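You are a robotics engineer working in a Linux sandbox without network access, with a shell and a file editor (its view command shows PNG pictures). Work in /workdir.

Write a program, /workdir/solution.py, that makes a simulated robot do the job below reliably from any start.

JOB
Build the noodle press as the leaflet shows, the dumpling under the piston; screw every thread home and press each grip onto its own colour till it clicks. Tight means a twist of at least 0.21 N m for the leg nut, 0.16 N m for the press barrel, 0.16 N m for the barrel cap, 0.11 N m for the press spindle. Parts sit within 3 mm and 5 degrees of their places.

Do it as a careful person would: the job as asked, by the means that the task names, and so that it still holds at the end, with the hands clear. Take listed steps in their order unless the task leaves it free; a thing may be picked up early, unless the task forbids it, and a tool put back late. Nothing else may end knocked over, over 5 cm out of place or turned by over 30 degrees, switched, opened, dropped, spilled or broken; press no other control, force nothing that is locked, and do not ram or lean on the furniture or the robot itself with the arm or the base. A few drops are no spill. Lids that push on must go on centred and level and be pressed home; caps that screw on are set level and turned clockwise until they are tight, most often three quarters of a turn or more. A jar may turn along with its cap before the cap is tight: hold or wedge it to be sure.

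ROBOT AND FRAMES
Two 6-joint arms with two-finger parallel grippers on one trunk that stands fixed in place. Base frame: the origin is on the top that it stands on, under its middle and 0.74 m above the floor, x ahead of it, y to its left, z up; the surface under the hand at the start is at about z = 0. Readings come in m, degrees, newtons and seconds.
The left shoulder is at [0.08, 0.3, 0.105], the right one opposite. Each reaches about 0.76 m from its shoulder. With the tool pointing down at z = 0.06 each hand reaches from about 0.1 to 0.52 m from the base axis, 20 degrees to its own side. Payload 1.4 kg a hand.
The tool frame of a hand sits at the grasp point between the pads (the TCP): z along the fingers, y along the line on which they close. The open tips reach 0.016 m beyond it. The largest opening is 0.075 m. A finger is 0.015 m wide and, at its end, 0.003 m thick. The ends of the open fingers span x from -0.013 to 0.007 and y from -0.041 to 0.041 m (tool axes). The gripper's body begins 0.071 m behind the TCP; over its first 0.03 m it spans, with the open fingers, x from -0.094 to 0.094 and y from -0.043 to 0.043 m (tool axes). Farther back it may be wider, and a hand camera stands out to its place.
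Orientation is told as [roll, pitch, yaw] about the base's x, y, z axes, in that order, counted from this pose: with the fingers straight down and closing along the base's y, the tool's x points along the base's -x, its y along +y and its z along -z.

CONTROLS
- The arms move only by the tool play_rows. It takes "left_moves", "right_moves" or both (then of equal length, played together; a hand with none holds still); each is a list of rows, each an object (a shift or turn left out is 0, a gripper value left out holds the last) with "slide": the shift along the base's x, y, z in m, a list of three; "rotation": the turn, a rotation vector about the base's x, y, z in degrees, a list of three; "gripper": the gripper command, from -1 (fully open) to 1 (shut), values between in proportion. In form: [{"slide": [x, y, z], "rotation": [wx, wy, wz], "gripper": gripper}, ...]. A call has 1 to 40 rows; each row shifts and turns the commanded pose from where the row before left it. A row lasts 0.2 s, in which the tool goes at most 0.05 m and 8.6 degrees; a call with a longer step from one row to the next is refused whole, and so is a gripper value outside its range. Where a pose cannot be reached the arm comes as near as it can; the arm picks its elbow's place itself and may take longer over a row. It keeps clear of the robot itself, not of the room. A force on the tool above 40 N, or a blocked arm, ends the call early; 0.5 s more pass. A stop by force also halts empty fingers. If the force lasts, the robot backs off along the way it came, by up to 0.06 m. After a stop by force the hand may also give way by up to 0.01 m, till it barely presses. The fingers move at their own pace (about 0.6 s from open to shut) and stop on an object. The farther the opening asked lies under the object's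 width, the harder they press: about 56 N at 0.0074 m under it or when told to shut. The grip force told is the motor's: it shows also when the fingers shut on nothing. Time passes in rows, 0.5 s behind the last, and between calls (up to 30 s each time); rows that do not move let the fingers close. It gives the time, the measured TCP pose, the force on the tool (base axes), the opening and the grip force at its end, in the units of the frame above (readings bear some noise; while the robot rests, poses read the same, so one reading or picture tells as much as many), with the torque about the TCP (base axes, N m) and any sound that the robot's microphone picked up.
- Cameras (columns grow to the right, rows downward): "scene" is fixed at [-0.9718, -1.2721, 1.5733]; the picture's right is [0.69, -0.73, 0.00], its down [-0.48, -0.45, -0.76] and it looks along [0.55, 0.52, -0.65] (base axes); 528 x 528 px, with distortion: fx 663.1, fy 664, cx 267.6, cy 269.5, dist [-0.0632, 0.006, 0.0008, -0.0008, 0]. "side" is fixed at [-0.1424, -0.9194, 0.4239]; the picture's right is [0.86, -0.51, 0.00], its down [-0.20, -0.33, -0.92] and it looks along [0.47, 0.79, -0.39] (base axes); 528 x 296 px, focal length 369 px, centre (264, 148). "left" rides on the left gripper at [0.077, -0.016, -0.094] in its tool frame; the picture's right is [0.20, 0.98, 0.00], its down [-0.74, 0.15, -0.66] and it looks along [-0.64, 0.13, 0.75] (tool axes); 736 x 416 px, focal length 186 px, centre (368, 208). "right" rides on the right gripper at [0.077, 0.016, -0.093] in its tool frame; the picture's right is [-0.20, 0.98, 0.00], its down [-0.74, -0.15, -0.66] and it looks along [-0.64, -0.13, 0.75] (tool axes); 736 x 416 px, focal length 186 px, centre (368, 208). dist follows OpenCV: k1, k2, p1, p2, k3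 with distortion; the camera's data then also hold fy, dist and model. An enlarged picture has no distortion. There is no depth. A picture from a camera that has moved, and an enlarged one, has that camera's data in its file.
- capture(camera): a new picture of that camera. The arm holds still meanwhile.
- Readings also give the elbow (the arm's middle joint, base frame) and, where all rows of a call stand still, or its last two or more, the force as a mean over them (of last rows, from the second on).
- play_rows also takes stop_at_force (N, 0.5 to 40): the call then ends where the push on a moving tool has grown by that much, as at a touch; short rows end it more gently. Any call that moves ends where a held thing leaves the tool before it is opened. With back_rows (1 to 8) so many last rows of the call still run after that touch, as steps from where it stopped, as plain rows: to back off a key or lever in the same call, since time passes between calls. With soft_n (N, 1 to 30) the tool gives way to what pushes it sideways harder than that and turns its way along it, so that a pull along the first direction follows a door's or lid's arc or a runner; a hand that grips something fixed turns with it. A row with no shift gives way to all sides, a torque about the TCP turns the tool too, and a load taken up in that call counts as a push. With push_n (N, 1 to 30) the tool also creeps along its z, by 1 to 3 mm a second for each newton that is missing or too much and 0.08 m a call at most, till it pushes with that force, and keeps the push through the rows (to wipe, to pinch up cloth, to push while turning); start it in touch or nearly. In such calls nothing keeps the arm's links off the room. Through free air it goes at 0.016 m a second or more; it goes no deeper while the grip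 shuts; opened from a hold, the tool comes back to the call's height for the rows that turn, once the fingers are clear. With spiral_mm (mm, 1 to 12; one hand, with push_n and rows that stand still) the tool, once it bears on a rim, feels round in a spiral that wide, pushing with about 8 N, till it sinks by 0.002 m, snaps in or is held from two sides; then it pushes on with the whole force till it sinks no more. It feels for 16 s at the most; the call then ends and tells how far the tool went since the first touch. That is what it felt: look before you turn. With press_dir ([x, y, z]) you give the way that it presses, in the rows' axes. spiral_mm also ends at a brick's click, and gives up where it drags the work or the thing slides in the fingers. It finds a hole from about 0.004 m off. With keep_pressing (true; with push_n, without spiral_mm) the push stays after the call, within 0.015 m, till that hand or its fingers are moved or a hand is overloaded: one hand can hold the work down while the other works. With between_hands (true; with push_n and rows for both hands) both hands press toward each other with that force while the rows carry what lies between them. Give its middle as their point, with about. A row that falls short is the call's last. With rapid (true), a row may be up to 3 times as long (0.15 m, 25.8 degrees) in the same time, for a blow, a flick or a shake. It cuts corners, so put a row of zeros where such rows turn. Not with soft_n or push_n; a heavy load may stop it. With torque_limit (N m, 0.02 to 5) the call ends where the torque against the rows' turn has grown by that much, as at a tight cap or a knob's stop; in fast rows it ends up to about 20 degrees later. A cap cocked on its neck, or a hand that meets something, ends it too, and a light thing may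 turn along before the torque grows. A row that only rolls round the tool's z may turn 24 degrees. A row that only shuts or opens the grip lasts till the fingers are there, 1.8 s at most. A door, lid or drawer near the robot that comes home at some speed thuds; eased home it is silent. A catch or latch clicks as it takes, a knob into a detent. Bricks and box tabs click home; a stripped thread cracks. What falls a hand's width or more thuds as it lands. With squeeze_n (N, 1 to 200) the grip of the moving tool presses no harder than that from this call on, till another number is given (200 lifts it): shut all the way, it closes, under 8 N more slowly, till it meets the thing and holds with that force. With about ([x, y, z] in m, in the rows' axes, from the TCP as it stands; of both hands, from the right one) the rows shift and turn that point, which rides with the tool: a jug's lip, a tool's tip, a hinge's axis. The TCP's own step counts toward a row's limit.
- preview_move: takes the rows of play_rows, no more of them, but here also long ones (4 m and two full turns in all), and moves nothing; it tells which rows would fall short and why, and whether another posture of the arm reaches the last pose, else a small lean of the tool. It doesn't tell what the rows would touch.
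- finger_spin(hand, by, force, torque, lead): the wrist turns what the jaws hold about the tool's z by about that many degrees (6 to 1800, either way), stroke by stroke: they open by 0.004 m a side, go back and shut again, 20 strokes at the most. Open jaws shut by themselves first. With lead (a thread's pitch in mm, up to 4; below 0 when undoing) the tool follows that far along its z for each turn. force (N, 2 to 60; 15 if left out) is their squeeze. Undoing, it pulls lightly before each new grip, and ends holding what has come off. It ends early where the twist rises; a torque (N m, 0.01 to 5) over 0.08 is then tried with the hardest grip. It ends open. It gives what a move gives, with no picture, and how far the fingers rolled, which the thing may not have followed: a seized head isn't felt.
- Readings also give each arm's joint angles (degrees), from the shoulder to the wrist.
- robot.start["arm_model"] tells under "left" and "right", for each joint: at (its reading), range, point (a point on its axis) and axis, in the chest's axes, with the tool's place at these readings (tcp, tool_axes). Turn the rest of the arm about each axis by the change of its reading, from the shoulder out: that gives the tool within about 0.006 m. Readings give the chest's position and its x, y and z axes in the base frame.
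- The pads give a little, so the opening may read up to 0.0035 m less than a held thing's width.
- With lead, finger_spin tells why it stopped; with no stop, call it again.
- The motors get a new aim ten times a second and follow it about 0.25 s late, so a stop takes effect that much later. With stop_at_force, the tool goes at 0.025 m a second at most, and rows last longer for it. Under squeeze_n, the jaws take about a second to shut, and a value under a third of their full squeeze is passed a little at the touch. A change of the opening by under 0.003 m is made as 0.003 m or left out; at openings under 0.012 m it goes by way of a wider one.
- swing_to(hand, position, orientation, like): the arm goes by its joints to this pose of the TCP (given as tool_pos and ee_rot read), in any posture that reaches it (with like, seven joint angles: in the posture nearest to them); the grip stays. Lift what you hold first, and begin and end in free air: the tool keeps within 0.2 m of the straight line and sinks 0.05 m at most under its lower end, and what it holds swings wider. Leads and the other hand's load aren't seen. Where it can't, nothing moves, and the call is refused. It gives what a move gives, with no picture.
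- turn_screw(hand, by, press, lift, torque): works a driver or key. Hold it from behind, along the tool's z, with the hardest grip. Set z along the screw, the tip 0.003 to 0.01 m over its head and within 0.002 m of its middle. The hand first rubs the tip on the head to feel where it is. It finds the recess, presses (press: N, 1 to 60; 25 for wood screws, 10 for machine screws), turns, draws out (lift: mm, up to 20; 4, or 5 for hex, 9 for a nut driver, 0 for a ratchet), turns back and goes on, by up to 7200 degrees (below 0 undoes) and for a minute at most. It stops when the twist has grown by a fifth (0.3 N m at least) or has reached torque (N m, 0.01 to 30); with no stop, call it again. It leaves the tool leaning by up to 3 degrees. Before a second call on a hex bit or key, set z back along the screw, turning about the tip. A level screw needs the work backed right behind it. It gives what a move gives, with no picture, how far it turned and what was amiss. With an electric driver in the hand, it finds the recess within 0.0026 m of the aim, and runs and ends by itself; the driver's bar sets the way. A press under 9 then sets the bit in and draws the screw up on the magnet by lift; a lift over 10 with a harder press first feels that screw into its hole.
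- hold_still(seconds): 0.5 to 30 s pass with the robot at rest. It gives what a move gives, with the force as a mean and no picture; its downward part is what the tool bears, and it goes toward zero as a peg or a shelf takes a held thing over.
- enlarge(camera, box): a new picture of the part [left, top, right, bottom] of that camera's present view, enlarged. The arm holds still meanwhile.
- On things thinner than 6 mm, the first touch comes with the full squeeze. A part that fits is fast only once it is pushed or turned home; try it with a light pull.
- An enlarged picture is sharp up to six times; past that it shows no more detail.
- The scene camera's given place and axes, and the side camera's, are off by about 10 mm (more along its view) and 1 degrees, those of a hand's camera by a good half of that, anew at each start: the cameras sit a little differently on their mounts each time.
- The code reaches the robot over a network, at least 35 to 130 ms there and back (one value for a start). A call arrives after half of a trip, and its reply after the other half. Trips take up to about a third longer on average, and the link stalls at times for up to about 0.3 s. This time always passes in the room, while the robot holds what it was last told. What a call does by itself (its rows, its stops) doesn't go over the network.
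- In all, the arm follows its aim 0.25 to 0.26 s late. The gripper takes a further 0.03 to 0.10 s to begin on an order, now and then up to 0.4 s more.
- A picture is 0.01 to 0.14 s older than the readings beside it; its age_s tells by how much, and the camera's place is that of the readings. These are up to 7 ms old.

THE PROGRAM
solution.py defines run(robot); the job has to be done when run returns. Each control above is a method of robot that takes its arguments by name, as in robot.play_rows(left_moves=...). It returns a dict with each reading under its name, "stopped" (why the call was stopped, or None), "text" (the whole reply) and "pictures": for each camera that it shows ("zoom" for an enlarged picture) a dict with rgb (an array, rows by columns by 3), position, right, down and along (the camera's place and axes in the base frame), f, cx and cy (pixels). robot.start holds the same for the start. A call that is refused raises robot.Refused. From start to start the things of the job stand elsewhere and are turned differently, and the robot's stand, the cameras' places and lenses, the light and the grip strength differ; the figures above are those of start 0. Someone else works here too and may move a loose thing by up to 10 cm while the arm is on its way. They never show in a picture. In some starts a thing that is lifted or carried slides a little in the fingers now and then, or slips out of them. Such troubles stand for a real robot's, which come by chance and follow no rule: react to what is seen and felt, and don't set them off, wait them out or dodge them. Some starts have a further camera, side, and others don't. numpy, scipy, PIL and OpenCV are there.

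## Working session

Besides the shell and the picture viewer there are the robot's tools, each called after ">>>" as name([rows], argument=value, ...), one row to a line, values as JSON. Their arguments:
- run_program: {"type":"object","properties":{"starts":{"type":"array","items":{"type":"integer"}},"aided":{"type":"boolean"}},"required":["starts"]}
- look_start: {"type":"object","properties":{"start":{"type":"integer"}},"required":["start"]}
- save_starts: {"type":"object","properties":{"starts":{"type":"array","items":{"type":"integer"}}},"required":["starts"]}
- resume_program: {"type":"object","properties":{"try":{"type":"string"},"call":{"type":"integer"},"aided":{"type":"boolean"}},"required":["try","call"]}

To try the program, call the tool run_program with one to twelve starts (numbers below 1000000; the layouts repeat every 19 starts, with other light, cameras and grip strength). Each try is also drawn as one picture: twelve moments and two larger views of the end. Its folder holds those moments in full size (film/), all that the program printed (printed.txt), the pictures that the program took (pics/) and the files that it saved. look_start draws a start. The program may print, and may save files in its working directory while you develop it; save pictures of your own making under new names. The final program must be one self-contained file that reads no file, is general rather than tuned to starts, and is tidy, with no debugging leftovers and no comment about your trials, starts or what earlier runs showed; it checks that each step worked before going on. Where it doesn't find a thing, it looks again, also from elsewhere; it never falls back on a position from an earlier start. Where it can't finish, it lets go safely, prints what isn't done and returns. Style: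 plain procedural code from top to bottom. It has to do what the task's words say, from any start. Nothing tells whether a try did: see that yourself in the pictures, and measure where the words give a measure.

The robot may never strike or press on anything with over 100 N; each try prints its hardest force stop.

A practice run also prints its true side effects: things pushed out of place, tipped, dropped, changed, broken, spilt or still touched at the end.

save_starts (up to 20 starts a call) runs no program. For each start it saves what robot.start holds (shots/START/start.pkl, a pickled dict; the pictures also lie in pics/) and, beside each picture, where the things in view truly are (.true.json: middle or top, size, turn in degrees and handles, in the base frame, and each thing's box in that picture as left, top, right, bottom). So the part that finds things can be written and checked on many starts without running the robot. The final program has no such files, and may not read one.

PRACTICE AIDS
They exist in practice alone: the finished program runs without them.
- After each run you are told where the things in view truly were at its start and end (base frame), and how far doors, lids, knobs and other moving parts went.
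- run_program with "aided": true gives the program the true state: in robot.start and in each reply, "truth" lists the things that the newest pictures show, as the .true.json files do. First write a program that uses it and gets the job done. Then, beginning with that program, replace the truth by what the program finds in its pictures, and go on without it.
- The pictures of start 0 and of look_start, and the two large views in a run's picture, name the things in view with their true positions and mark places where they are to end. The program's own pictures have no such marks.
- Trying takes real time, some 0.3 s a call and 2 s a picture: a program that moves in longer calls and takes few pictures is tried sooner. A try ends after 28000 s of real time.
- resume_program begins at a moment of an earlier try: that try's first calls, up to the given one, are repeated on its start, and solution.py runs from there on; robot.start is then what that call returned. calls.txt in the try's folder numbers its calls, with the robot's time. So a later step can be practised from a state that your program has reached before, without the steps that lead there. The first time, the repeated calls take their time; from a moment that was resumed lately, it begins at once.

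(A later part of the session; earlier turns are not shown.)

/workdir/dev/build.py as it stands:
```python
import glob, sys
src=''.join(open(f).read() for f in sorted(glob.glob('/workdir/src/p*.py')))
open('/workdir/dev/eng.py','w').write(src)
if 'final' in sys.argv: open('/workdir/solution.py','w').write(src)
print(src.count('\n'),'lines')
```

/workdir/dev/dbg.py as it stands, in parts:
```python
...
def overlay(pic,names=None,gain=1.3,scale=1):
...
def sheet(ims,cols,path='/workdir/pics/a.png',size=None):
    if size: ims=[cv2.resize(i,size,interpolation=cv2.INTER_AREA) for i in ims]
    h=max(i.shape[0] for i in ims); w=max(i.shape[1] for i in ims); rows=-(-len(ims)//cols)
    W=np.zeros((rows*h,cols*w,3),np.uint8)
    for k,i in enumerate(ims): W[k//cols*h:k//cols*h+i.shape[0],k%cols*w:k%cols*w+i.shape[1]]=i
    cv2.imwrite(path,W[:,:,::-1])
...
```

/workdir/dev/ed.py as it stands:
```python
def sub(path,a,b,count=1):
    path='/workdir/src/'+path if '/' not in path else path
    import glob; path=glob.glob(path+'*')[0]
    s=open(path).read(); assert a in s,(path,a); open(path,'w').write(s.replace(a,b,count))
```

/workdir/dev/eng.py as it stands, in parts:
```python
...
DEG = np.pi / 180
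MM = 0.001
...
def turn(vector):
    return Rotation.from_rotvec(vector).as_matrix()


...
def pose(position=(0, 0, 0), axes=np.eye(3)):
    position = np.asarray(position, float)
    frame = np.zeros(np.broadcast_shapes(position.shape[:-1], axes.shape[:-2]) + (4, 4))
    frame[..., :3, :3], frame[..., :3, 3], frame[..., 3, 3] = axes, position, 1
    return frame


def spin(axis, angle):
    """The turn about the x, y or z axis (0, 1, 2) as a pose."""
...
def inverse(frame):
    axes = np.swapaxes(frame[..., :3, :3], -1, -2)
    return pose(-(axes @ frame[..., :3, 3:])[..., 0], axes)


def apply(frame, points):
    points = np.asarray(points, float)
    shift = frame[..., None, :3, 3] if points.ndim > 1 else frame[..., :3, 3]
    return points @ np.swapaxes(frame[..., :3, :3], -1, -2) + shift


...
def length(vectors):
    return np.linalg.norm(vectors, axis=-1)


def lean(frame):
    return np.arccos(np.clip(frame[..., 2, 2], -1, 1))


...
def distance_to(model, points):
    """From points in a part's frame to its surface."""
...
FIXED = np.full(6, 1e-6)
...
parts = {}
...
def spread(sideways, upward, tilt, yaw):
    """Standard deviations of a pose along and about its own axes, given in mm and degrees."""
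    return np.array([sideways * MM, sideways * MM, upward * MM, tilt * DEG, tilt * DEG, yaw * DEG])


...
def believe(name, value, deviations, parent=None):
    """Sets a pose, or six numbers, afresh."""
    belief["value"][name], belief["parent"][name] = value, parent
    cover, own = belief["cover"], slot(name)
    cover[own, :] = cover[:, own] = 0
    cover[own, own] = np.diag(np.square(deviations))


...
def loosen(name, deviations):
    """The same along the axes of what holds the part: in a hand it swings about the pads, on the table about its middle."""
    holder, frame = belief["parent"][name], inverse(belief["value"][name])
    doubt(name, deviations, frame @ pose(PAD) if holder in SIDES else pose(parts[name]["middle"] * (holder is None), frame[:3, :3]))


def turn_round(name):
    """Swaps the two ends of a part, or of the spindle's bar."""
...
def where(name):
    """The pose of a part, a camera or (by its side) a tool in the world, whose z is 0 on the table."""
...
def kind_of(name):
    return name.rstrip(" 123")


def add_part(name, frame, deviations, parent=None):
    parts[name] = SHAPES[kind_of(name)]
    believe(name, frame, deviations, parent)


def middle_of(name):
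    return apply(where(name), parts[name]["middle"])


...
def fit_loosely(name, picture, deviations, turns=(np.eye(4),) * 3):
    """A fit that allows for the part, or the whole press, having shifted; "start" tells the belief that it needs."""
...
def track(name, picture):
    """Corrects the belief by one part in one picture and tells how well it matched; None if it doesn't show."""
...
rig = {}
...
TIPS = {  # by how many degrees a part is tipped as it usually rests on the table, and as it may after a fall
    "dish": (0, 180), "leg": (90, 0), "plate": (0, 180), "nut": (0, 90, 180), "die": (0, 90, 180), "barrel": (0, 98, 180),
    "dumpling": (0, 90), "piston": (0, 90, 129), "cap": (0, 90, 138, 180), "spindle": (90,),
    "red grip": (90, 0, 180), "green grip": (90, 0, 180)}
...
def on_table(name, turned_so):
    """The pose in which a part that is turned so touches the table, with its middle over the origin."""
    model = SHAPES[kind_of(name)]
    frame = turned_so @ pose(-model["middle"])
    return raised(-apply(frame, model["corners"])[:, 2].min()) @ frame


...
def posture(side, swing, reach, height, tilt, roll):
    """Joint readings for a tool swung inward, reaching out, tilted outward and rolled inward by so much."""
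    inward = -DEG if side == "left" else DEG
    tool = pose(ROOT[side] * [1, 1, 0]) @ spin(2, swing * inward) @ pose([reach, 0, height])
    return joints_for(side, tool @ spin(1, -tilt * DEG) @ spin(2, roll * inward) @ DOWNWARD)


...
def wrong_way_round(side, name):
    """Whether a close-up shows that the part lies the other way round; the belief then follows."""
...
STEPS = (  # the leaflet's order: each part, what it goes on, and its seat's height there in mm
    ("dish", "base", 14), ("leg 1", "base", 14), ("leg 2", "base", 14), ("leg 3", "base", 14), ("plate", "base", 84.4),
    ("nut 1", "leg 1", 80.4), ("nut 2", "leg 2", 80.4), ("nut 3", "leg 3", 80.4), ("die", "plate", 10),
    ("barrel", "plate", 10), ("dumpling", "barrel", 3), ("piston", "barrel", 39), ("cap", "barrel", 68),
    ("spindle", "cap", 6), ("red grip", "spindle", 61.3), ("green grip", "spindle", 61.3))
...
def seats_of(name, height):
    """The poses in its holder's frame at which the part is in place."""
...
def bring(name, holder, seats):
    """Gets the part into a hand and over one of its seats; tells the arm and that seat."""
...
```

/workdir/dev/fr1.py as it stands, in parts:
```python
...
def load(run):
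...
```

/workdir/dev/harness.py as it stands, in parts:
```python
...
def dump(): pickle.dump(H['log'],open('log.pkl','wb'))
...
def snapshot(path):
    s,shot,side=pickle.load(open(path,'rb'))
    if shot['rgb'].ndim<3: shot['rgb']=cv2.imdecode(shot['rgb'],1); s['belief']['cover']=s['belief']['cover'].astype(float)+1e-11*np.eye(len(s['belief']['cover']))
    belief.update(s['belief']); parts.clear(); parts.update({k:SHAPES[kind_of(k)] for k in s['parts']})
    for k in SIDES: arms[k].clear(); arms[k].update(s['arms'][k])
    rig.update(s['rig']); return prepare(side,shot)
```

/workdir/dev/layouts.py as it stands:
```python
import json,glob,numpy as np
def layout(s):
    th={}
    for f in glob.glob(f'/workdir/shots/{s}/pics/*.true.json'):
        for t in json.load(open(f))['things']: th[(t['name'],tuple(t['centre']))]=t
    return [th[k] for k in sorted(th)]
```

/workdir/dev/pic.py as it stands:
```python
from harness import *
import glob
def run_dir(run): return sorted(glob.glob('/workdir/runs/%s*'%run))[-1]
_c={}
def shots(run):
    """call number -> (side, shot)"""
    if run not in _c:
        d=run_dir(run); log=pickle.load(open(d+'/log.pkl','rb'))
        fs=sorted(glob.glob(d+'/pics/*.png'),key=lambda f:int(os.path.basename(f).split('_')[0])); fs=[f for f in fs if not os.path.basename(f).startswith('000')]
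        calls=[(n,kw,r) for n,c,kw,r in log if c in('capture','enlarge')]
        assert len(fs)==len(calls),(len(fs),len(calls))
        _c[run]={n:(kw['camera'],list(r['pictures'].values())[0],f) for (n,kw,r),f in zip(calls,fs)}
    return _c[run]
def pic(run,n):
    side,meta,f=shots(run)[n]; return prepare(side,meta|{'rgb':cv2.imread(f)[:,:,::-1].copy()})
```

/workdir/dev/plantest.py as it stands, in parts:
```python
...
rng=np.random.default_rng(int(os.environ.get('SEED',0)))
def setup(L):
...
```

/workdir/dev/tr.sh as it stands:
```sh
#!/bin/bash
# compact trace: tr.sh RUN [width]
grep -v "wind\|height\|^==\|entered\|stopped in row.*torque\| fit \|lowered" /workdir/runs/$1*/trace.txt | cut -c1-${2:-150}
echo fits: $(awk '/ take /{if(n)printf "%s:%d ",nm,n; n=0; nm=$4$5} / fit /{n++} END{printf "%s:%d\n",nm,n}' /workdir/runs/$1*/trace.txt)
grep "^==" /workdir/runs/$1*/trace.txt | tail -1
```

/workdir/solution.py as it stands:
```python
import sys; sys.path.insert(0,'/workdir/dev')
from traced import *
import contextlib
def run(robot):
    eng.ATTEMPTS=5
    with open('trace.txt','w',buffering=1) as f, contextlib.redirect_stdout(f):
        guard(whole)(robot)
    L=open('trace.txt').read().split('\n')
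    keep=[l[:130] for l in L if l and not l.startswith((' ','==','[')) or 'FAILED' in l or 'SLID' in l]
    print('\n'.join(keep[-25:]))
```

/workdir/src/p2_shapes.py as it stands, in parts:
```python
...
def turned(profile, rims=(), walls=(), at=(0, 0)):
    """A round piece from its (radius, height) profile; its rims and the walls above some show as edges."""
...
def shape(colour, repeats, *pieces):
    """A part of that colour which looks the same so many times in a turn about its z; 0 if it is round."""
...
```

```bash
cd /workdir && grep -c "slipped out" runs/*/trace.txt | tr '\n' ' '; echo; grep -H "slipped out\|DROP\|SLID" runs/*/trace.txt | cut -c6-120; cat > /tmp/t4.py <<'E'
import pickle,glob,numpy as np
for f in sorted(glob.glob('/workdir/runs/0[4-9]*/log.pkl')):
    L=pickle.load(open(f,'rb')); ns=[l[0] for l in L]
    for i in range(1,len(L)):
        if ns[i]-ns[i-1]>1:
            # calls since last grip
            out=[]
            for n,c,kw,d in L[max(0,i-7):i+1]:
                if c=='play_rows':
                    s='left' if 'left_moves' in kw else 'right'
                    out.append('%d:%s g%.0f t%.0f'%(n,np.round(np.array(d[s+'_tool_pos'])*1000).astype(int),d[s+'_finger_gap']*1000,d['t']))
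            print(f[14:25],' | '.join(out[-4:]))
E
python /tmp/t4.py
```

```text
runs/049_start1/trace.txt:0 runs/051_start1/trace.txt:0 runs/052_start1/trace.txt:0 runs/053_start1/trace.txt:0 runs/054_start1/trace.txt:0 runs/055_start1/trace.txt:0 runs/059_start1/trace.txt:0 runs/060_start1/trace.txt:0 runs/061_start2/trace.txt:1 runs/062_start1/trace.txt:0 runs/063_start1/trace.txt:0 runs/064_start2/trace.txt:0 runs/065_start2/trace.txt:1 runs/066_start3/trace.txt:1 runs/067_start4/trace.txt:2 runs/068_start5/trace.txt:1 
052_start1/trace.txt:   [108 t106] SLID? dumpling 0.60 [-3.3 -0.3  2.8 -1.3 -1.4  1.5]
052_start1/trace.txt:   [126 t125] SLID? dumpling 0.58 [-0.7 -0.7  2.4  5.5 -1.9 -1.2]
052_start1/trace.txt:   [128 t127] SLID? dumpling 0.55 [-0.6  0.4  1.9  5.9 -1.6 -1.1]
052_start1/trace.txt:   [130 t128] SLID? dumpling 0.55 [-0.4  0.8  1.6  5.4 -1.6 -0.5]
052_start1/trace.txt:   [153 t148] SLID? dumpling 0.60 [ 0.2 -0.5  3.2  2.  -2.9 -0. ]
052_start1/trace.txt:   [155 t150] SLID? dumpling 0.58 [ 0.  -1.1  3.4  1.3 -2.9 -0.6]
052_start1/trace.txt:   [177 t169] SLID? dumpling 0.56 [-0.7 -1.7  2.9  2.  -1.5  0.3]
052_start1/trace.txt:   [195 t185] SLID? dumpling 0.65 [-2.  -4.2  4.3  2.  -1.   0.4]
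052_start1/trace.txt:   [197 t186] SLID? dumpling 0.58 [-1.  -2.2  3.   2.  -2.2 -0.1]
052_start1/trace.txt:   [217 t204] SLID? dumpling 0.60 [-0.7 -2.   3.3  0.4 -2.8 -0.2]
052_start1/trace.txt:   [219 t206] SLID? dumpling 0.55 [-0.3  0.8  1.9  5.6 -1.7 -0.4]
052_start1/trace.txt:   [221 t207] SLID? dumpling 0.56 [-0.9 -1.3  2.4  1.2 -1.8  0.4]
052_start1/trace.txt:   [260 t240] SLID? dumpling 0.58 [ 0.2  0.5  2.1  6.2 -2.  -1.3]
052_start1/trace.txt:   [262 t242] SLID? dumpling 0.55 [ 0.2  0.8  1.6  6.2 -2.1 -1.1]
052_start1/trace.txt:   [264 t243] SLID? dumpling 0.57 [ 0.1  0.8  1.4  5.7 -1.7 -1.1]
052_start1/trace.txt:   [284 t260] SLID? dumpling 0.65 [-0.7 -2.4  2.5  2.4 -1.1  0.5]
052_start1/trace.txt:   [302 t276] SLID? dumpling 0.54 [ 1.1  2.1  1.2  6.2 -2.4 -0.5]
052_start1/trace.txt:   [304 t278] SLID? dumpling 0.52 [ 0.3 -1.9  2.5  0.2 -3.1 -0. ]
052_start1/trace.txt:   [306 t279] SLID? dumpling 0.58 [ 0.8  2.4  0.9  6.4 -1.9 -1.2]
052_start1/trace.txt:   [331 t300] SLID? dumpling 0.57 [-0.1 -1.4  2.9  1.2 -2.3  0.2]
052_start1/trace.txt:   [352 t318] SLID? dumpling 0.56 [-0.3  0.2  2.9  4.3 -2.2 -0.5]
052_start1/trace.txt:   [354 t320] SLID? dumpling 0.54 [-0.5 -1.1  2.7  1.8 -2.5  0.3]
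052_start1/trace.txt:   [356 t322] SLID? dumpling 0.53 [-0.2  0.6  2.1  4.4 -1.9 -0.2]
052_start1/trace.txt:   [374 t338] SLID? dumpling 0.62 [-1.2 -3.4  3.9  2.  -1.5  0.5]
052_start1/trace.txt:   [376 t340] SLID? dumpling 0.62 [-0.5 -2.7  3.   0.3 -3.2 -0.3]
052_start1/trace.txt:   [400 t360] SLID? dumpling 0.57 [ 0.2 -0.8  2.3  2.  -2.6  0.1]
052_start1/trace.txt:   [402 t362] SLID? dumpling 0.56 [ 2.3  0.2  0.5  1.8 -4.3  0.2]
053_start1/trace.txt:   [210 t194] SLID? dumpling 0.52 [-2.2 -4.2  6.9  4.2 -0.1  4.6]
053_start1/trace.txt:   [213 t196] SLID? dumpling 0.53 [-1.5 -4.5  6.4  1.8 -1.   2.1]
053_start1/trace.txt:   [232 t213] SLID? dumpling 0.53 [-1.6 -3.6  5.2  1.1 -1.7  0.6]
053_start1/trace.txt:   [234 t215] SLID? dumpling 0.53 [-1.  -2.4  4.2  0.8 -2.4  1.6]
053_start1/trace.txt:   [236 t217] SLID? dumpling 0.50 [-0.6 -0.9  1.9  0.8 -1.1  0.3]
053_start1/trace.txt:   [254 t234] SLID? dumpling 0.61 [-1.6 -2.7  4.8  0.6 -1.8  0.7]
053_start1/trace.txt:   [256 t236] SLID? dumpling 0.55 [ 0.   0.1  0.4  0.5 -0.2  0. ]
053_start1/trace.txt:   [258 t238] SLID? dumpling 0.53 [ 0.1  0.  -0.6 -0.6  0.  -0. ]
053_start1/trace.txt:   [274 t252] SLID? dumpling 0.55 [-0.7  0.3 -1.5 -0.5  1.  -0.5]
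053_start1/trace.txt:   [276 t254] SLID? dumpling 0.60 [-0.4  0.4 -1.  -0.3  0.3  0. ]
053_start1/trace.txt:   [278 t256] SLID? dumpling 0.63 [-0.8 -2.3  3.6  0.2 -2.2  0.4]
053_start1/trace.txt:   [299 t275] SLID? dumpling 0.67 [-1.6 -2.5  4.6  1.1 -1.6  3.2]
053_start1/trace.txt:   [301 t277] SLID? dumpling 0.54 [-0.  -0.1  0.1  0.2 -0.1  0.2]
053_start1/trace.txt:   [324 t298] SLID? dumpling 0.61 [-0.5 -2.4  4.3 -0.7 -2.5  0.3]
053_start1/trace.txt:   [326 t300] SLID? dumpling 0.52 [ 0.4  0.8  0.3  0.4 -0.6 -0.1]
053_start1/trace.txt:   [461 t432] SLID? dumpling 0.54 [-2.9 -5.   6.7 -1.  -2.3  1.5]
053_start1/trace.txt:   [463 t434] SLID? dumpling 0.51 [-1.6 -2.4  2.  -2.9 -2.1  0.6]
053_start1/trace.txt:   [507 t479] SLID? dumpling 0.62 [-1.1 -1.3  0.3  1.2  1.   0.1]
053_start1/trace.txt:   [509 t481] SLID? dumpling 0.62 [-0.6 -1.8  0.5  0.6  0.  -0.7]
061_start2/trace.txt:leg 3: it slipped out of the hand
063_start1/trace.txt:[153 t171] DROP leg 1 at [0.28  0.16  0.048] base [0.311 0.236]
063_start1/trace.txt:   [264 t314] SLID? leg 1 0.70 [ 4.9  9.3  9.  -2.1 -6.5  2.2]
065_start2/trace.txt:   [153 t183] SLID dish 0.91 [-1.   4.7  4.7 -5.9 -4.8  4.8]
065_start2/trace.txt:   [162 t197] SLID dish 0.87 [ 1.  -3.5 -5.5 -0.6  0.9 -1. ]
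065_start2/trace.txt:   [817 t1209] SLID cap 0.75 [-0.   0.1 -5.7 -0.8 -1.  -0. ]
065_start2/trace.txt:   [831 t1226] SLID cap 0.61 [-1.8  1.5  0.9  4.2  4.5  0.1]
065_start2/trace.txt:   [847 t1245] SLID cap 0.54 [-2.1  1.   0.6  2.3  4.6  0.3]
065_start2/trace.txt:   [1225 t1900] SLID red grip 0.84 [ 0.   7.6  2.5 21.3 -0.3 -0.1]
065_start2/trace.txt:red grip: it slipped out of the hand
066_start3/trace.txt:   [107 t117] SLID dish 0.74 [ 0.5  1.4  5.5  3.9 -4.4  1.2]
066_start3/trace.txt:cap: it slipped out of the hand
067_start4/trace.txt:   [102 t135] SLID dish 0.81 [ 2.3  1.4  6.9 -7.2 -4.8  7.7]
067_start4/trace.txt:plate: it slipped out of the hand
067_start4/trace.txt:nut 3: it slipped out of the hand
068_start5/trace.txt:   [114 t155] SLID dish 0.76 [ 1.7 -0.6  4.2 -5.3 -1.1  1.8]
068_start5/trace.txt:nut 2: it slipped out of the hand
061_start2/ 271:[ 426 -275   62] g28 t325 | 272:[ 426 -276   62] g13 t326 | 274:[ 426 -275  103] g13 t328 | 278:[ 268 -100  173] g12 t334
065_start2/ 1159:[206 -99 232] g20 t1794 | 1160:[214 -94 226] g20 t1797 | 1161:[218 -91 219] g20 t1800 | 1163:[217 -91 231] g20 t1802
065_start2/ 1212:[210 -99 231] g19 t1875 | 1213:[214 -96 224] g19 t1878 | 1214:[213 -96 229] g19 t1881 | 1216:[214 -94 232] g19 t1883
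065_start2/ 1274:[213 -96 230] g19 t1967 | 1275:[210 -99 168] g19 t1970 | 1276:[218 -92 159] g19 t1973 | 1278:[218 -93 160] g19 t1975
065_start2/ 1383:[ 206 -102  176] g19 t2058 | 1384:[218 -93 162] g19 t2061 | 1385:[220 -91 159] g19 t2062 | 1387:[219 -92 160] g19 t2064
065_start2/ 1412:[ 104 -512   50] g19 t2125 | 1413:[ 205 -465   58] g19 t2128 | 1414:[ 319 -361   36] g19 t2130 | 1416:[ 298 -417   79] g12 t2134
065_start2/ 1451:[ 204 -107  174] g20 t2184 | 1452:[ 207 -104  114] g20 t2187 | 1453:[225 -91 106] g20 t2190 | 1455:[222 -95 107] g20 t2191
065_start2/ 1546:[ 200 -101  177] g20 t2323 | 1547:[ 200 -102  104] g20 t2326 | 1548:[ 199 -102   90] g20 t2327 | 1550:[ 199 -101  106] g20 t2329
066_start3/ 746:[ 342 -237  178] g73 t1084 | 747:[ 342 -238  179] g73 t1085 | 748:[ 342 -238  178] g61 t1087 | 751:[ 342 -237  218] g12 t1090
067_start4/ 224:[304  88  34] g75 t302 | 225:[304  88  34] g63 t304 | 227:[304  85  56] g63 t306 | 230:[352 -72 161] g12 t311
067_start4/ 416:[ 149 -547   23] g42 t664 | 417:[ 148 -546   23] g27 t665 | 419:[ 149 -546   49] g27 t667 | 422:[ 336 -464  110] g12 t672
068_start5/ 349:[ 320 -322   16] g41 t539 | 350:[ 320 -322   16] g26 t540 | 352:[ 318 -321   40] g26 t542 | 355:[ 390 -239  135] g12 t547
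```

```bash
cd /workdir && PYTHONPATH=dev python - <<'E'
from ed import sub
sub('p2','''    "nut": shape("brass", 0, turned([(4.2, 0), (9, 0), (9, 4), (13.8, 4), (13.8, 13.7), (4.2, 14), (4.2, 0)], (3, 4, 5), (3,))),''',
'''    "nut": shape(
        "brass", 0, turned([(4.2, 0), (8, 0), (8, 4), (13.8, 4), (13.8, 13.7), (4.2, 14), (4.2, 0)], (0, 1, 3, 4, 5), (1, 3))),''')
sub('p7','''"nut": ((9, 27),),''','''"nut": ((9, 27), (6, 27)),''')
sub('pa','''    tips = [tip for tip in TIPS[kind_of(name)] if tip == 0 or fallen and tip < 100] or TIPS[kind_of(name)]''',
'''    tips = [tip for tip in TIPS[kind_of(name)] if tip == 0 or fallen and tip * DEG < max(100 * DEG, lean(where(name)) + 0.3)]
    tips = tips or TIPS[kind_of(name)]''')
E
python dev/build.py; sed -n 1,94p src/p2_shapes.py; cat > /tmp/t5.py <<'E'
import sys; sys.path.insert(0,'/workdir/dev')
from pic import *
p=snapshot(run_dir('068')+'/s0361.pkl'); loosen('nut 2',spread(1,1,1,1)); print(track('nut 2',p),wrong_way_round.__name__)
im=overlay(p,['nut 2'],scale=3)[330:930,800:1400]
for _ in range(2):
    r=fit_loosely('nut 2',p,spread(2.5,2.5,2,2)); print(r['match'],r['extent']); turn_round('nut 2')
sheet([im],1)
E
python /tmp/t5.py
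```

```text
2514 lines


# ---------------------------------------------------------------- shapes, drawn in mm

def edge(points):
    """Samples along a line of points: rows of a place and the step to the next one."""
    points = np.asarray(points, float) * MM
    return np.c_[(points[1:] + points[:-1]) / 2, np.diff(points, axis=0)]


def line(first, last):
    return edge(np.linspace(first, last, 2 + int(3 * length(np.subtract(last, first)) ** 0.5)))


def arc(radius, height, at=(0, 0), span=(0, 360)):
    count = 2 + int(5 * (radius * (span[1] - span[0]) * DEG) ** 0.5)
    angles = np.linspace(*span, count) * DEG
    radius = radius / np.cos((angles[1] - angles[0]) / 2)
    return edge(np.c_[at[0] + radius * np.cos(angles), at[1] + radius * np.sin(angles), np.full(count, height)])


def oblong(half_x, half_y, height, at=(0, 0)):
    return [(at[0] + a * half_x, at[1] + b * half_y, height) for a, b in ((1, 1), (-1, 1), (-1, -1), (1, -1))]


def ring_of(corners):
    return [line(a, b) for a, b in zip(corners, corners[1:] + corners[:1])]


def turned(profile, rims=(), walls=(), at=(0, 0)):
    """A round piece from its (radius, height) profile; its rims and the walls above some show as edges."""
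    skins = [np.array([*at, *a, *b]) * MM for a, b in zip(profile, profile[1:])]
    angles = np.arange(0, 360, 22.5) * DEG
    hull = [(at[0] + r * np.cos(a), at[1] + r * np.sin(a), z) for r, z in profile for a in angles]
    return {"skins": skins, "walls": [skins[index] for index in walls], "hulls": [np.array(hull) * MM],
            "edges": [arc(*profile[index], at) for index in rims]}


def solid(corners):
    return {"solids": [np.array(corners) * MM], "hulls": [np.array(corners) * MM]}


def block(half_x, half_y, bottom, top, at=(0, 0), shown=""):
    low, high = oblong(half_x, half_y, bottom, at), oblong(half_x, half_y, top, at)
    edges = {"top": ring_of(high), "bottom": ring_of(low), "sides": [line(a, b) for a, b in zip(low, high)]}
    return solid(low + high) | {"edges": [one for word in shown.split() for one in edges[word]]}


def rounded_block(half_x, half_y, bottom, top, radius):
    """Of a block with rounded edges only the outline shows; its fillets are their axes' ends, outward sides and radius."""
    middle, inner = np.array([0, 0, top + bottom]) / 2, np.array([half_x, half_y, (top - bottom) / 2]) - radius
    signs = np.array([(x, y, z) for x in (-1, 1) for y in (-1, 1) for z in (-1, 1)])
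    fillets = [(middle + a * inner, middle + b * inner, (a + b) / 2, radius) for a in signs for b in signs if (b - a).sum() == length(b - a) == 2]
    return solid([middle + sign * (inner + radius * axis) for sign in signs for axis in np.eye(3)]) | {"fillets": fillets}


def three_times(*pieces):
    """The pieces, drawn along x, once for each leg of the press."""
    copies = []
    for frame in spin(2, LEG_ANGLES):
        for piece in pieces:
            copy = {key: [apply(frame, one) for one in piece.get(key, [])] for key in ("solids", "hulls")}
            copy["edges"] = [np.c_[apply(frame, one[:, :3]), apply(frame, one[:, 3:])] for one in piece.get("edges", [])]
            copy["skins"] = [np.r_[frame[:2, :2] @ one[:2], one[2:]] for one in piece.get("skins", [])]
            copies.append(copy)
    return copies


def faces_of(corners):
    return np.unique(ConvexHull(corners).equations.round(6), axis=0)


def shape(colour, repeats, *pieces):
    """A part of that colour which looks the same so many times in a turn about its z; 0 if it is round."""
    model = {key: [one for piece in pieces for one in piece.get(key, [])]
             for key in ("edges", "walls", "fillets", "skins", "solids", "hulls")}
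    corners = np.unique(np.vstack(model["hulls"]).round(5), axis=0)
    middle = (corners.min(axis=0) + corners.max(axis=0)) / 2
    return model | {"colour": colour, "repeats": repeats, "corners": corners, "middle": middle,
                    "radius": length(corners - middle).max(), "girth": length(corners[:, :2]).max(),
                    "skins": np.reshape(model["skins"], (-1, 6)), "solids": [faces_of(one) for one in model["solids"]]}


def grip_shape(colour):
    return shape(colour, 0, turned([(4.3, 20), (4.3, 0), (10, 0), (10.4, 0.5), (10.4, 26), (8.5, 28), (0, 28)], (1, 3, 4, 5), (3,)))


LEG_ANGLES = np.array([90, 210, 330]) * DEG
RACK_SLOTS = (79, 29, -21, -81)
PIN_X = {"red": -42, "green": 42}
SHAPES = {
    "base": shape(
        "dark", 3,
        turned([(99.7, 0), (99.7, 13), (98, 14), (46.4, 14), (46.4, 18), (42.3, 18), (39, 14), (0, 14)], (0, 1, 3, 4)),
0.7225606141456398 wrong_way_round
0.713141414288628 843.6058816659508
0.7109606523092297 598.9296817065008
```

View /workdir/pics/a.png

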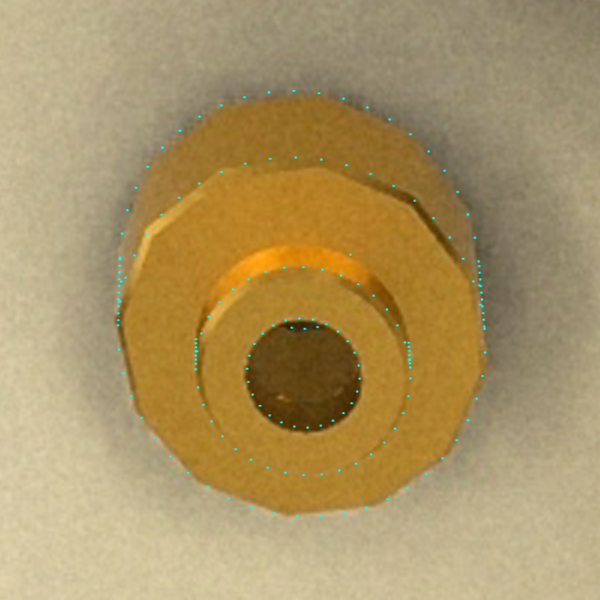

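```bash
cd /workdir && PYTHONPATH=dev python - <<'E'
from ed import sub
sub('p2','''(0, 1, 3, 4, 5), (1, 3))),''','''range(6), (1, 3))),''')
E
python dev/build.py; cat > dev/mc_make.py <<'E'
# usage: mc_make.py seed count  -> /workdir/mc/cases_SEED.pkl  (layout, step index, seats so far, resting pose, where)
from plantest import *
def surface(model,step=.003):
    pts=[]
    for x,y,r0,z0,r1,z1 in model['skins']:
        for s in np.linspace(0,1,2+int(np.hypot(r1-r0,z1-z0)/step/1.5)):
            r=r0+s*(r1-r0); a=np.linspace(0,2*np.pi,3+int(2*np.pi*r/step),endpoint=False)
            pts.append(np.c_[x+r*np.cos(a),y+r*np.sin(a),np.full(len(a),z0+s*(z1-z0))])
    if model['solids']:
        pts.append(np.vstack(model['edges'])[:,:3]); c=model['corners']
        for faces in model['solids']:
            cs=c[np.abs((c@faces[:,:3].T+faces[:,3]).max(axis=1))<1e-4]
            for a in cs:
                for b in cs:
                    if length(a-b)>.03 and (np.abs(a-b)>.005).sum()==1: pts.append(np.linspace(a,b,int(length(a-b)/step)))
    p=np.vstack(pts); _,i=np.unique((p/.002).round(),axis=0,return_index=True); return p[i]
def stage(L,k,rs):
    setup(L); r=np.random.default_rng(rs)
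    for name,holder,h in STEPS:
        if name not in parts: add_part(name,pose([.3,0.6,0])@on_table(name,spin(0,TIPS[kind_of(name)][0]*DEG)),FIXED)
    for name,holder,h in STEPS[:k]:
        s=seats_of(name,h); believe(name,s[r.integers(len(s))],FIXED,holder); rig['done'].append(name)
def fall(name,p,R):
    pts=surface(parts[name]); mid=pts.mean(axis=0); pts=pts-mid
    obs=[(m,inverse(where(o)),middle_of(o)) for o,m in parts.items() if o!=name]
    rad=length(pts).max()
    def free(p,R):
        w=pts@R.T+p
        if w[:,2].min()<0: return False
        for m,inv,c in obs:
            if length(c-p)<m['radius']+rad:
                n=length(w-c)<m['radius']+.002
                if n.any() and distance_to(m,apply(inv,w[n])).min()<.0007: return False
        return True
    if not free(p,R): return None
    idle=0
    while idle<250:
        s=rng.choice([.25,.6,1.]); d=rng.normal(size=6)*s*np.r_[.0007,.0007,.0005,[.0009/rad]*3]
        if idle==0: d=np.r_[0,0,-.0012,0,0,0]
        d[2]=-abs(d[2])
        if -d[2]<.2*length(d[:2]) and rng.random()<.8: d[:2]*=.3
        if free(p+d[:3],turn(d[3:])@R):
            p=p+d[:3]; R=turn(d[3:])@R; idle=0 if d[2]<-.00004 else idle+1
        else: idle+=1
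    return pose(p-R@mid,R)
if __name__=='__main__':
  seed=int(sys.argv[1]); rng=np.random.default_rng(seed); out=[]; os.makedirs('/workdir/mc',exist_ok=True)
  for i in range(int(sys.argv[2])):
    L=rng.integers(19); k=i%len(STEPS); name,holder,h=STEPS[k]; rs=rng.integers(1e6); stage(L,k,rs)
    s=seats_of(name,h); goal=(where(holder)@s[rng.integers(len(s))])[:3,3]; home=where(name)[:3,3]
    for _ in range(20):
        p=home+(goal-home)*rng.uniform(.25,1.0)+rng.normal(size=3)*.025; p[2]=goal[2]+.06
        tip=rng.choice(TIPS[kind_of(name)]) if rng.random()<.5 and name not in('dish','plate') else (90 if 'grip' in name else 0)
        R=(spin(2,rng.uniform(0,7))@spin(0,(tip+rng.normal()*8)*DEG))[:3,:3]
        f=fall(name,p,R)
        if f is not None: break
    m=apply(inverse(where('base'))@f,parts[name]['middle']); r=length(m[:2])
    out.append((L,k,rs,f,r,m[2])); print(L,name,'r%.0f z%.0f lean %.0f'%(r/MM,m[2]/MM,lean(f)/DEG),flush=True)
    pickle.dump(out,open('/workdir/mc/cases_%d.pkl'%seed,'wb'))
E
cd dev; time timeout 100 python mc_make.py 0 16
```

```text
2514 lines
16 dish r312 z14 lean 0
8 leg 1 r133 z7 lean 90
18 leg 2 r144 z13 lean 101
5 leg 3 r175 z7 lean 90
14 plate r147 z9 lean 0
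11 nut 1 r150 z7 lean 0
11 nut 2 r77 z22 lean 180
6 nut 3 r72 z28 lean 90
7 die r71 z39 lean 43
18 barrel r250 z39 lean 180
4 dumpling r327 z21 lean 93
3 piston r84 z30 lean 130
5 cap r202 z13 lean 180
8 spindle r253 z40 lean 0
9 red grip r209 z14 lean 180
5 green grip r484 z10 lean 90
real	0m4.978s
user	0m5.496s
sys	0m0.129s
```

```bash
cd /workdir/dev && time python mc_make.py 1 320 > /tmp/mk.txt; cat > mc_eval.py <<'E'
# usage: mc_eval.py seed a-b|i,j,k [v]
from mc_make import *
cases=pickle.load(open('/workdir/mc/cases_%s.pkl'%sys.argv[1],'rb'))
sel=range(*map(int,sys.argv[2].split('-'))) if '-' in sys.argv[2] else map(int,sys.argv[2].split(','))
for i in sel:
    L,k,rs,f,r,z=cases[i]; stage(L,k,rs); name,holder,h=STEPS[k]; believe(name,f,FIXED); rig['last seen'][name]=f; t=time.time(); LOG.clear(); ok=False
    for attempt in (1,2):
        rig['unrest']=.4*attempt
        for s in SIDES: arms[s]['joints']=posture(s,-60,.22,.24,22,0)
        try: eng.bring(name,holder,seats_of(name,h)); ok=True; break
        except Trouble as e:
            LOG.append(str(e))
            if belief['parent'][name] in SIDES: break
    print(i,'OK' if ok else 'FAIL','L%d'%L,name,'r%.0f z%.0f lean %.0f'%(r/MM,z/MM,lean(f)/DEG),f[:2,3].round(2),'%.0fs'%(time.time()-t),LOG,flush=True)
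E
export OMP_NUM_THREADS=1 OPENBLAS_NUM_THREADS=1; nohup python mc_eval.py 1 0-320 > /tmp/ev1.txt 2>&1 &
cd /workdir
```

```text
real	2m15.361s
user	2m28.176s
sys	0m1.309s
```

>>> run_program(starts=[5], aided=true)

```text
start 5: the program ran to its end; ended at 1944 s after 1166 calls; force stops 0; side effects: none; picture: runs/069_start5/film.png
truly, at the start (base frame, m): press base middle [0.318, -0.158, 0.018], turned -94.0 degrees; noodle dish middle [0.41, 0.27, 0.014], turned 161.0 degrees; press leg middle [0.404, -0.359, 0.054], turned -92.0 degrees; press leg middle [0.402, -0.409, 0.054], turned -92.0 degrees; press leg middle [0.399, -0.459, 0.054], turned -92.0 degrees; press top plate middle [0.329, 0.099, 0.009], turned -171.0 degrees; noodle die middle [0.483, -0.108, 0.008], turned 168.0 degrees; rice dumpling middle [0.473, 0.008, 0.018], turned -119.0 degrees; press piston middle [0.274, -0.422, 0.015], turned -62.0 degrees; leg nut middle [0.321, -0.322, 0.007], turned 72.0 degrees; leg nut middle [0.482, -0.201, 0.007], turned -42.0 degrees; leg nut middle [0.475, -0.583, 0.007], turned -58.0 degrees; press barrel middle [0.589, 0.18, 0.039], turned 101.0 degrees; barrel cap middle [0.497, -0.378, 0.014], turned -124.0 degrees; press spindle middle [0.397, -0.519, 0.046], turned -2.0 degrees; red spindle grip middle [0.142, -0.155, 0.011], turned -94.0 degrees
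truly, at the end (base frame, m): press base middle [0.318, -0.158, 0.018], turned -94.0 degrees; noodle dish middle [0.318, -0.158, 0.028], turned 136.0 degrees; press leg middle [0.398, -0.164, 0.062], turned -97.0 degrees; press leg middle [0.273, -0.224, 0.062], turned -38.0 degrees; press top plate middle [0.306, -0.174, 0.092], turned 146.0 degrees; noodle die middle [0.318, -0.157, 0.101], turned -165.0 degrees; rice dumpling middle [0.316, -0.154, 0.115], turned -133.0 degrees; press piston middle [0.318, -0.157, 0.148], turned -34.0 degrees; leg nut middle [0.398, -0.164, 0.101], turned 87.0 degrees; leg nut middle [0.283, -0.086, 0.101], turned -18.0 degrees; leg nut middle [0.273, -0.224, 0.101], turned -18.0 degrees; press barrel middle [0.317, -0.157, 0.133], turned 72.0 degrees; barrel cap middle [0.317, -0.157, 0.176], turned -57.0 degrees; press spindle middle [0.317, -0.157, 0.208], turned 63.0 degrees; red spindle grip middle [0.298, -0.195, 0.243], turned -151.0 degrees; green spindle grip middle [0.337, -0.12, 0.243], turned -139.0 degrees
   [120 t151] SLID dish 0.73 [ 1.8 -1.1  5.  -5.8 -0.7  2.7]
nut 3: it is no longer where it was
barrel: it does not sit in its thread
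green grip: it lies the other way round
green grip: it does not show well
The press is built.
```

```bash
cd /workdir && dev/tr.sh 069 170 | tail -70; wc -l /tmp/ev1.txt; grep FAIL /tmp/ev1.txt | cut -c1-170
```

```text
   [495 t833] tighten nut 3 [-3.0, -124.0, 101.0, -94.0]
   [501 t841] tightened True twist 0.68 F[-3 -5 -1] T0.68 g26.2 [-3.0, -124.0, 101.0, -94.0]
[503 t844] DONE nut 3 [([0.273, -0.224], -19.0, 1, 0.095)]
[503 t844] take die right cost 1.26 placing 0.74 tilt 15 [ 0.48  -0.103  0.   ]
[534 t885] DONE die [([0.318, -0.157], -165.0, 0, 0.094)]
[536 t887] take barrel left cost 1.88 placing 0.40 tilt 23 [0.584 0.189 0.   ]
[552 t908] set down barrel
[570 t926] take barrel left cost 0.56 placing 0.12 tilt 0 [0.181 0.043 0.   ]
[586 t943] set down barrel
[598 t955] take barrel left cost 2.99 placing 2.80 tilt 38 [ 0.161 -0.003  0.   ]
barrel: it does not sit in its thread
   [683 t1106] looked from elsewhere barrel 0.78 [([0.318, -0.157], -15.0, 0, 0.098)]
   [702 t1155] tighten barrel [-3.0, -124.0, 91.0, -94.0]
   [712 t1169] tightened True twist 0.57 F[-2 -6  0] T0.56 g54.1 [-3.0, -124.0, 72.0, -94.0]
[716 t1176] DONE barrel [([0.317, -0.157], 72.0, 0, 0.094)]
[716 t1176] take dumpling right cost 2.03 placing 1.09 tilt 23 [0.468 0.014 0.   ]
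   [751 t1220] looked from elsewhere dumpling 0.92 [([0.315, -0.155], -133.0, 0, 0.097)]
[751 t1220] DONE dumpling [([0.315, -0.155], -133.0, 0, 0.097)]
[751 t1220] take piston right cost 0.80 placing 0.70 tilt 30 [ 0.275 -0.422  0.   ]
[783 t1263] DONE piston [([0.317, -0.158], -34.0, 0, 0.133)]
[783 t1263] take cap right cost 1.69 placing 1.12 tilt 23 [ 0.498 -0.375  0.   ]
   [834 t1369] tighten cap [-3.0, -45.0, 72.0, -94.0]
   [840 t1378] tightened True twist 0.73 F[ 4 -3  4] T0.71 g60.2 [-3.0, -57.0, 72.0, -94.0]
[842 t1380] DONE cap [([0.317, -0.157], -57.0, 0, 0.162)]
[855 t1399] take spindle right cost 2.22 placing 1.93 tilt 38 [ 0.405 -0.517  0.006]
   [997 t1720] tighten spindle [61.0, -57.0, 72.0, -94.0]
   [999 t1722] nip 1.3 twist 0.21 F[3 0 3] T0.24 g17.2 [62.0, -57.0, 72.0, -94.0]
   [1000 t1724] nip 1.5 twist 0.54 F[ 0 -1  1] T0.55 g17.2 [61.0, -57.0, 72.0, -94.0]
   [1000 t1724] tightened True twist 0.54 F[ 0 -1  1] T0.55 g17.2 [61.0, -57.0, 72.0, -94.0]
[1003 t1728] DONE spindle [([0.317, -0.157], 61.0, 0, 0.168)]
[1005 t1730] take red grip right cost 0.61 placing 0.16 tilt 68 [ 0.138 -0.17   0.01 ]
   [1013 t1738] way round red grip 0.86
   [1013 t1738] way round red grip 0.73
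   [1031 t1758] way round spindle 0.91
   [1031 t1758] way round spindle 0.89
   [1044 t1774] pinch red grip right [61.0, -57.0, 72.0, -94.0] [([0.297, -0.194], -149.0, 0, 0.23)]
   [1053] heard: snap
   [1053 t1789] tighten spindle [61.0, -57.0, 72.0, -94.0]
   [1055 t1792] nip 3.4 twist 0.47 F[6 0 0] T0.26 g36.4 [61.0, -57.0, 72.0, -94.0]
   [1055 t1792] tightened True twist 0.47 F[6 0 0] T0.26 g36.4 [61.0, -57.0, 72.0, -94.0]
[1058 t1794] DONE red grip [([0.297, -0.194], -152.0, 0, 0.229)]
[1061 t1798] take green grip right cost 1.73 placing 1.45 tilt 90 [ 0.152 -0.211  0.01 ]
   [1069 t1807] way round green grip 0.68
   [1069 t1807] way round green grip 0.77
green grip: it lies the other way round
[1074 t1818] take green grip right cost 2.03 placing 0.93 tilt 90 [ 0.177 -0.203  0.01 ]
   [1078] the right forearm leant on something, up to 6 N
   [1082 t1825] way round green grip 0.95
   [1082 t1825] way round green grip 0.70
[1092 t1834] set down green grip
[1103 t1848] take green grip right cost 1.28 placing 0.61 tilt 75 [ 0.108 -0.507  0.01 ]
   [1108 t1854] way round green grip 0.86
   [1108 t1854] way round green grip 0.57
   [1121 t1874] way round spindle 0.93
   [1121 t1874] way round spindle 0.69
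   [1133 t1891] pinch green grip right [71.0, -57.0, 72.0, -94.0] []
   [1142 t1904] looked from elsewhere green grip 0.74 []
green grip: it does not show well
   [1144 t1906] looked from elsewhere green grip 0.69 []
   [1144 t1906] pinch green grip right [71.0, -57.0, 72.0, -94.0] []
   [1155] heard: snap
   [1155 t1925] tighten spindle [71.0, -57.0, 72.0, -94.0]
   [1157 t1927] nip 2.7 twist 0.22 F[-1 -2 -4] T0.19 g36.4 [68.0, -57.0, 72.0, -94.0]
   [1158 t1929] nip 3.2 twist 0.22 F[-3 -3 -4] T0.16 g36.4 [65.0, -57.0, 72.0, -94.0]
   [1159 t1930] nip 2.5 twist 0.26 F[-3 -4 -3] T0.22 g36.4 [63.0, -57.0, 72.0, -94.0]
   [1159 t1930] tightened True twist 0.26 F[-3 -4 -3] T0.22 g36.4 [63.0, -57.0, 72.0, -94.0]
[1163 t1935] DONE green grip []
The press is built.
fits: dishleft:2 leg1:1 leg2:3 leg3:1 plateright:1 nut1:1 nut2:1 nut3:1 dieright:2 barrelleft:2 dumplingright:1 pistonright:1 capright:2 spindleright:2 redgrip:1 greengrip:1
== [1166] end  sim 1944 real 2883 (waiting 2628)
247 /tmp/ev1.txt
45 FAIL L10 spindle r258 z46 lean 3 [0.41 0.04] 91s ['no grasp was found', 'no grasp was found']
77 FAIL L4 spindle r119 z17 lean 73 [ 0.38 -0.29] 86s ['no grasp was found', 'no grasp was found']
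117 FAIL L5 nut 1 r7 z24 lean 0 [ 0.31 -0.16] 39s ['no grasp was found', 'no grasp was found']
119 FAIL L13 nut 3 r288 z20 lean 90 [ 0.47 -0.07] 145s ['no grasp was found', 'no grasp was found']
126 FAIL L13 red grip r28 z27 lean 90 [0.38 0.2 ] 264s ['no grasp was found', 'no grasp was found']
159 FAIL L5 green grip r76 z25 lean 90 [ 0.3  -0.07] 260s ['no grasp was found', 'no grasp was found']
231 FAIL L13 nut 3 r295 z20 lean 90 [ 0.46 -0.09] 160s ['no grasp was found', 'no grasp was found']
```

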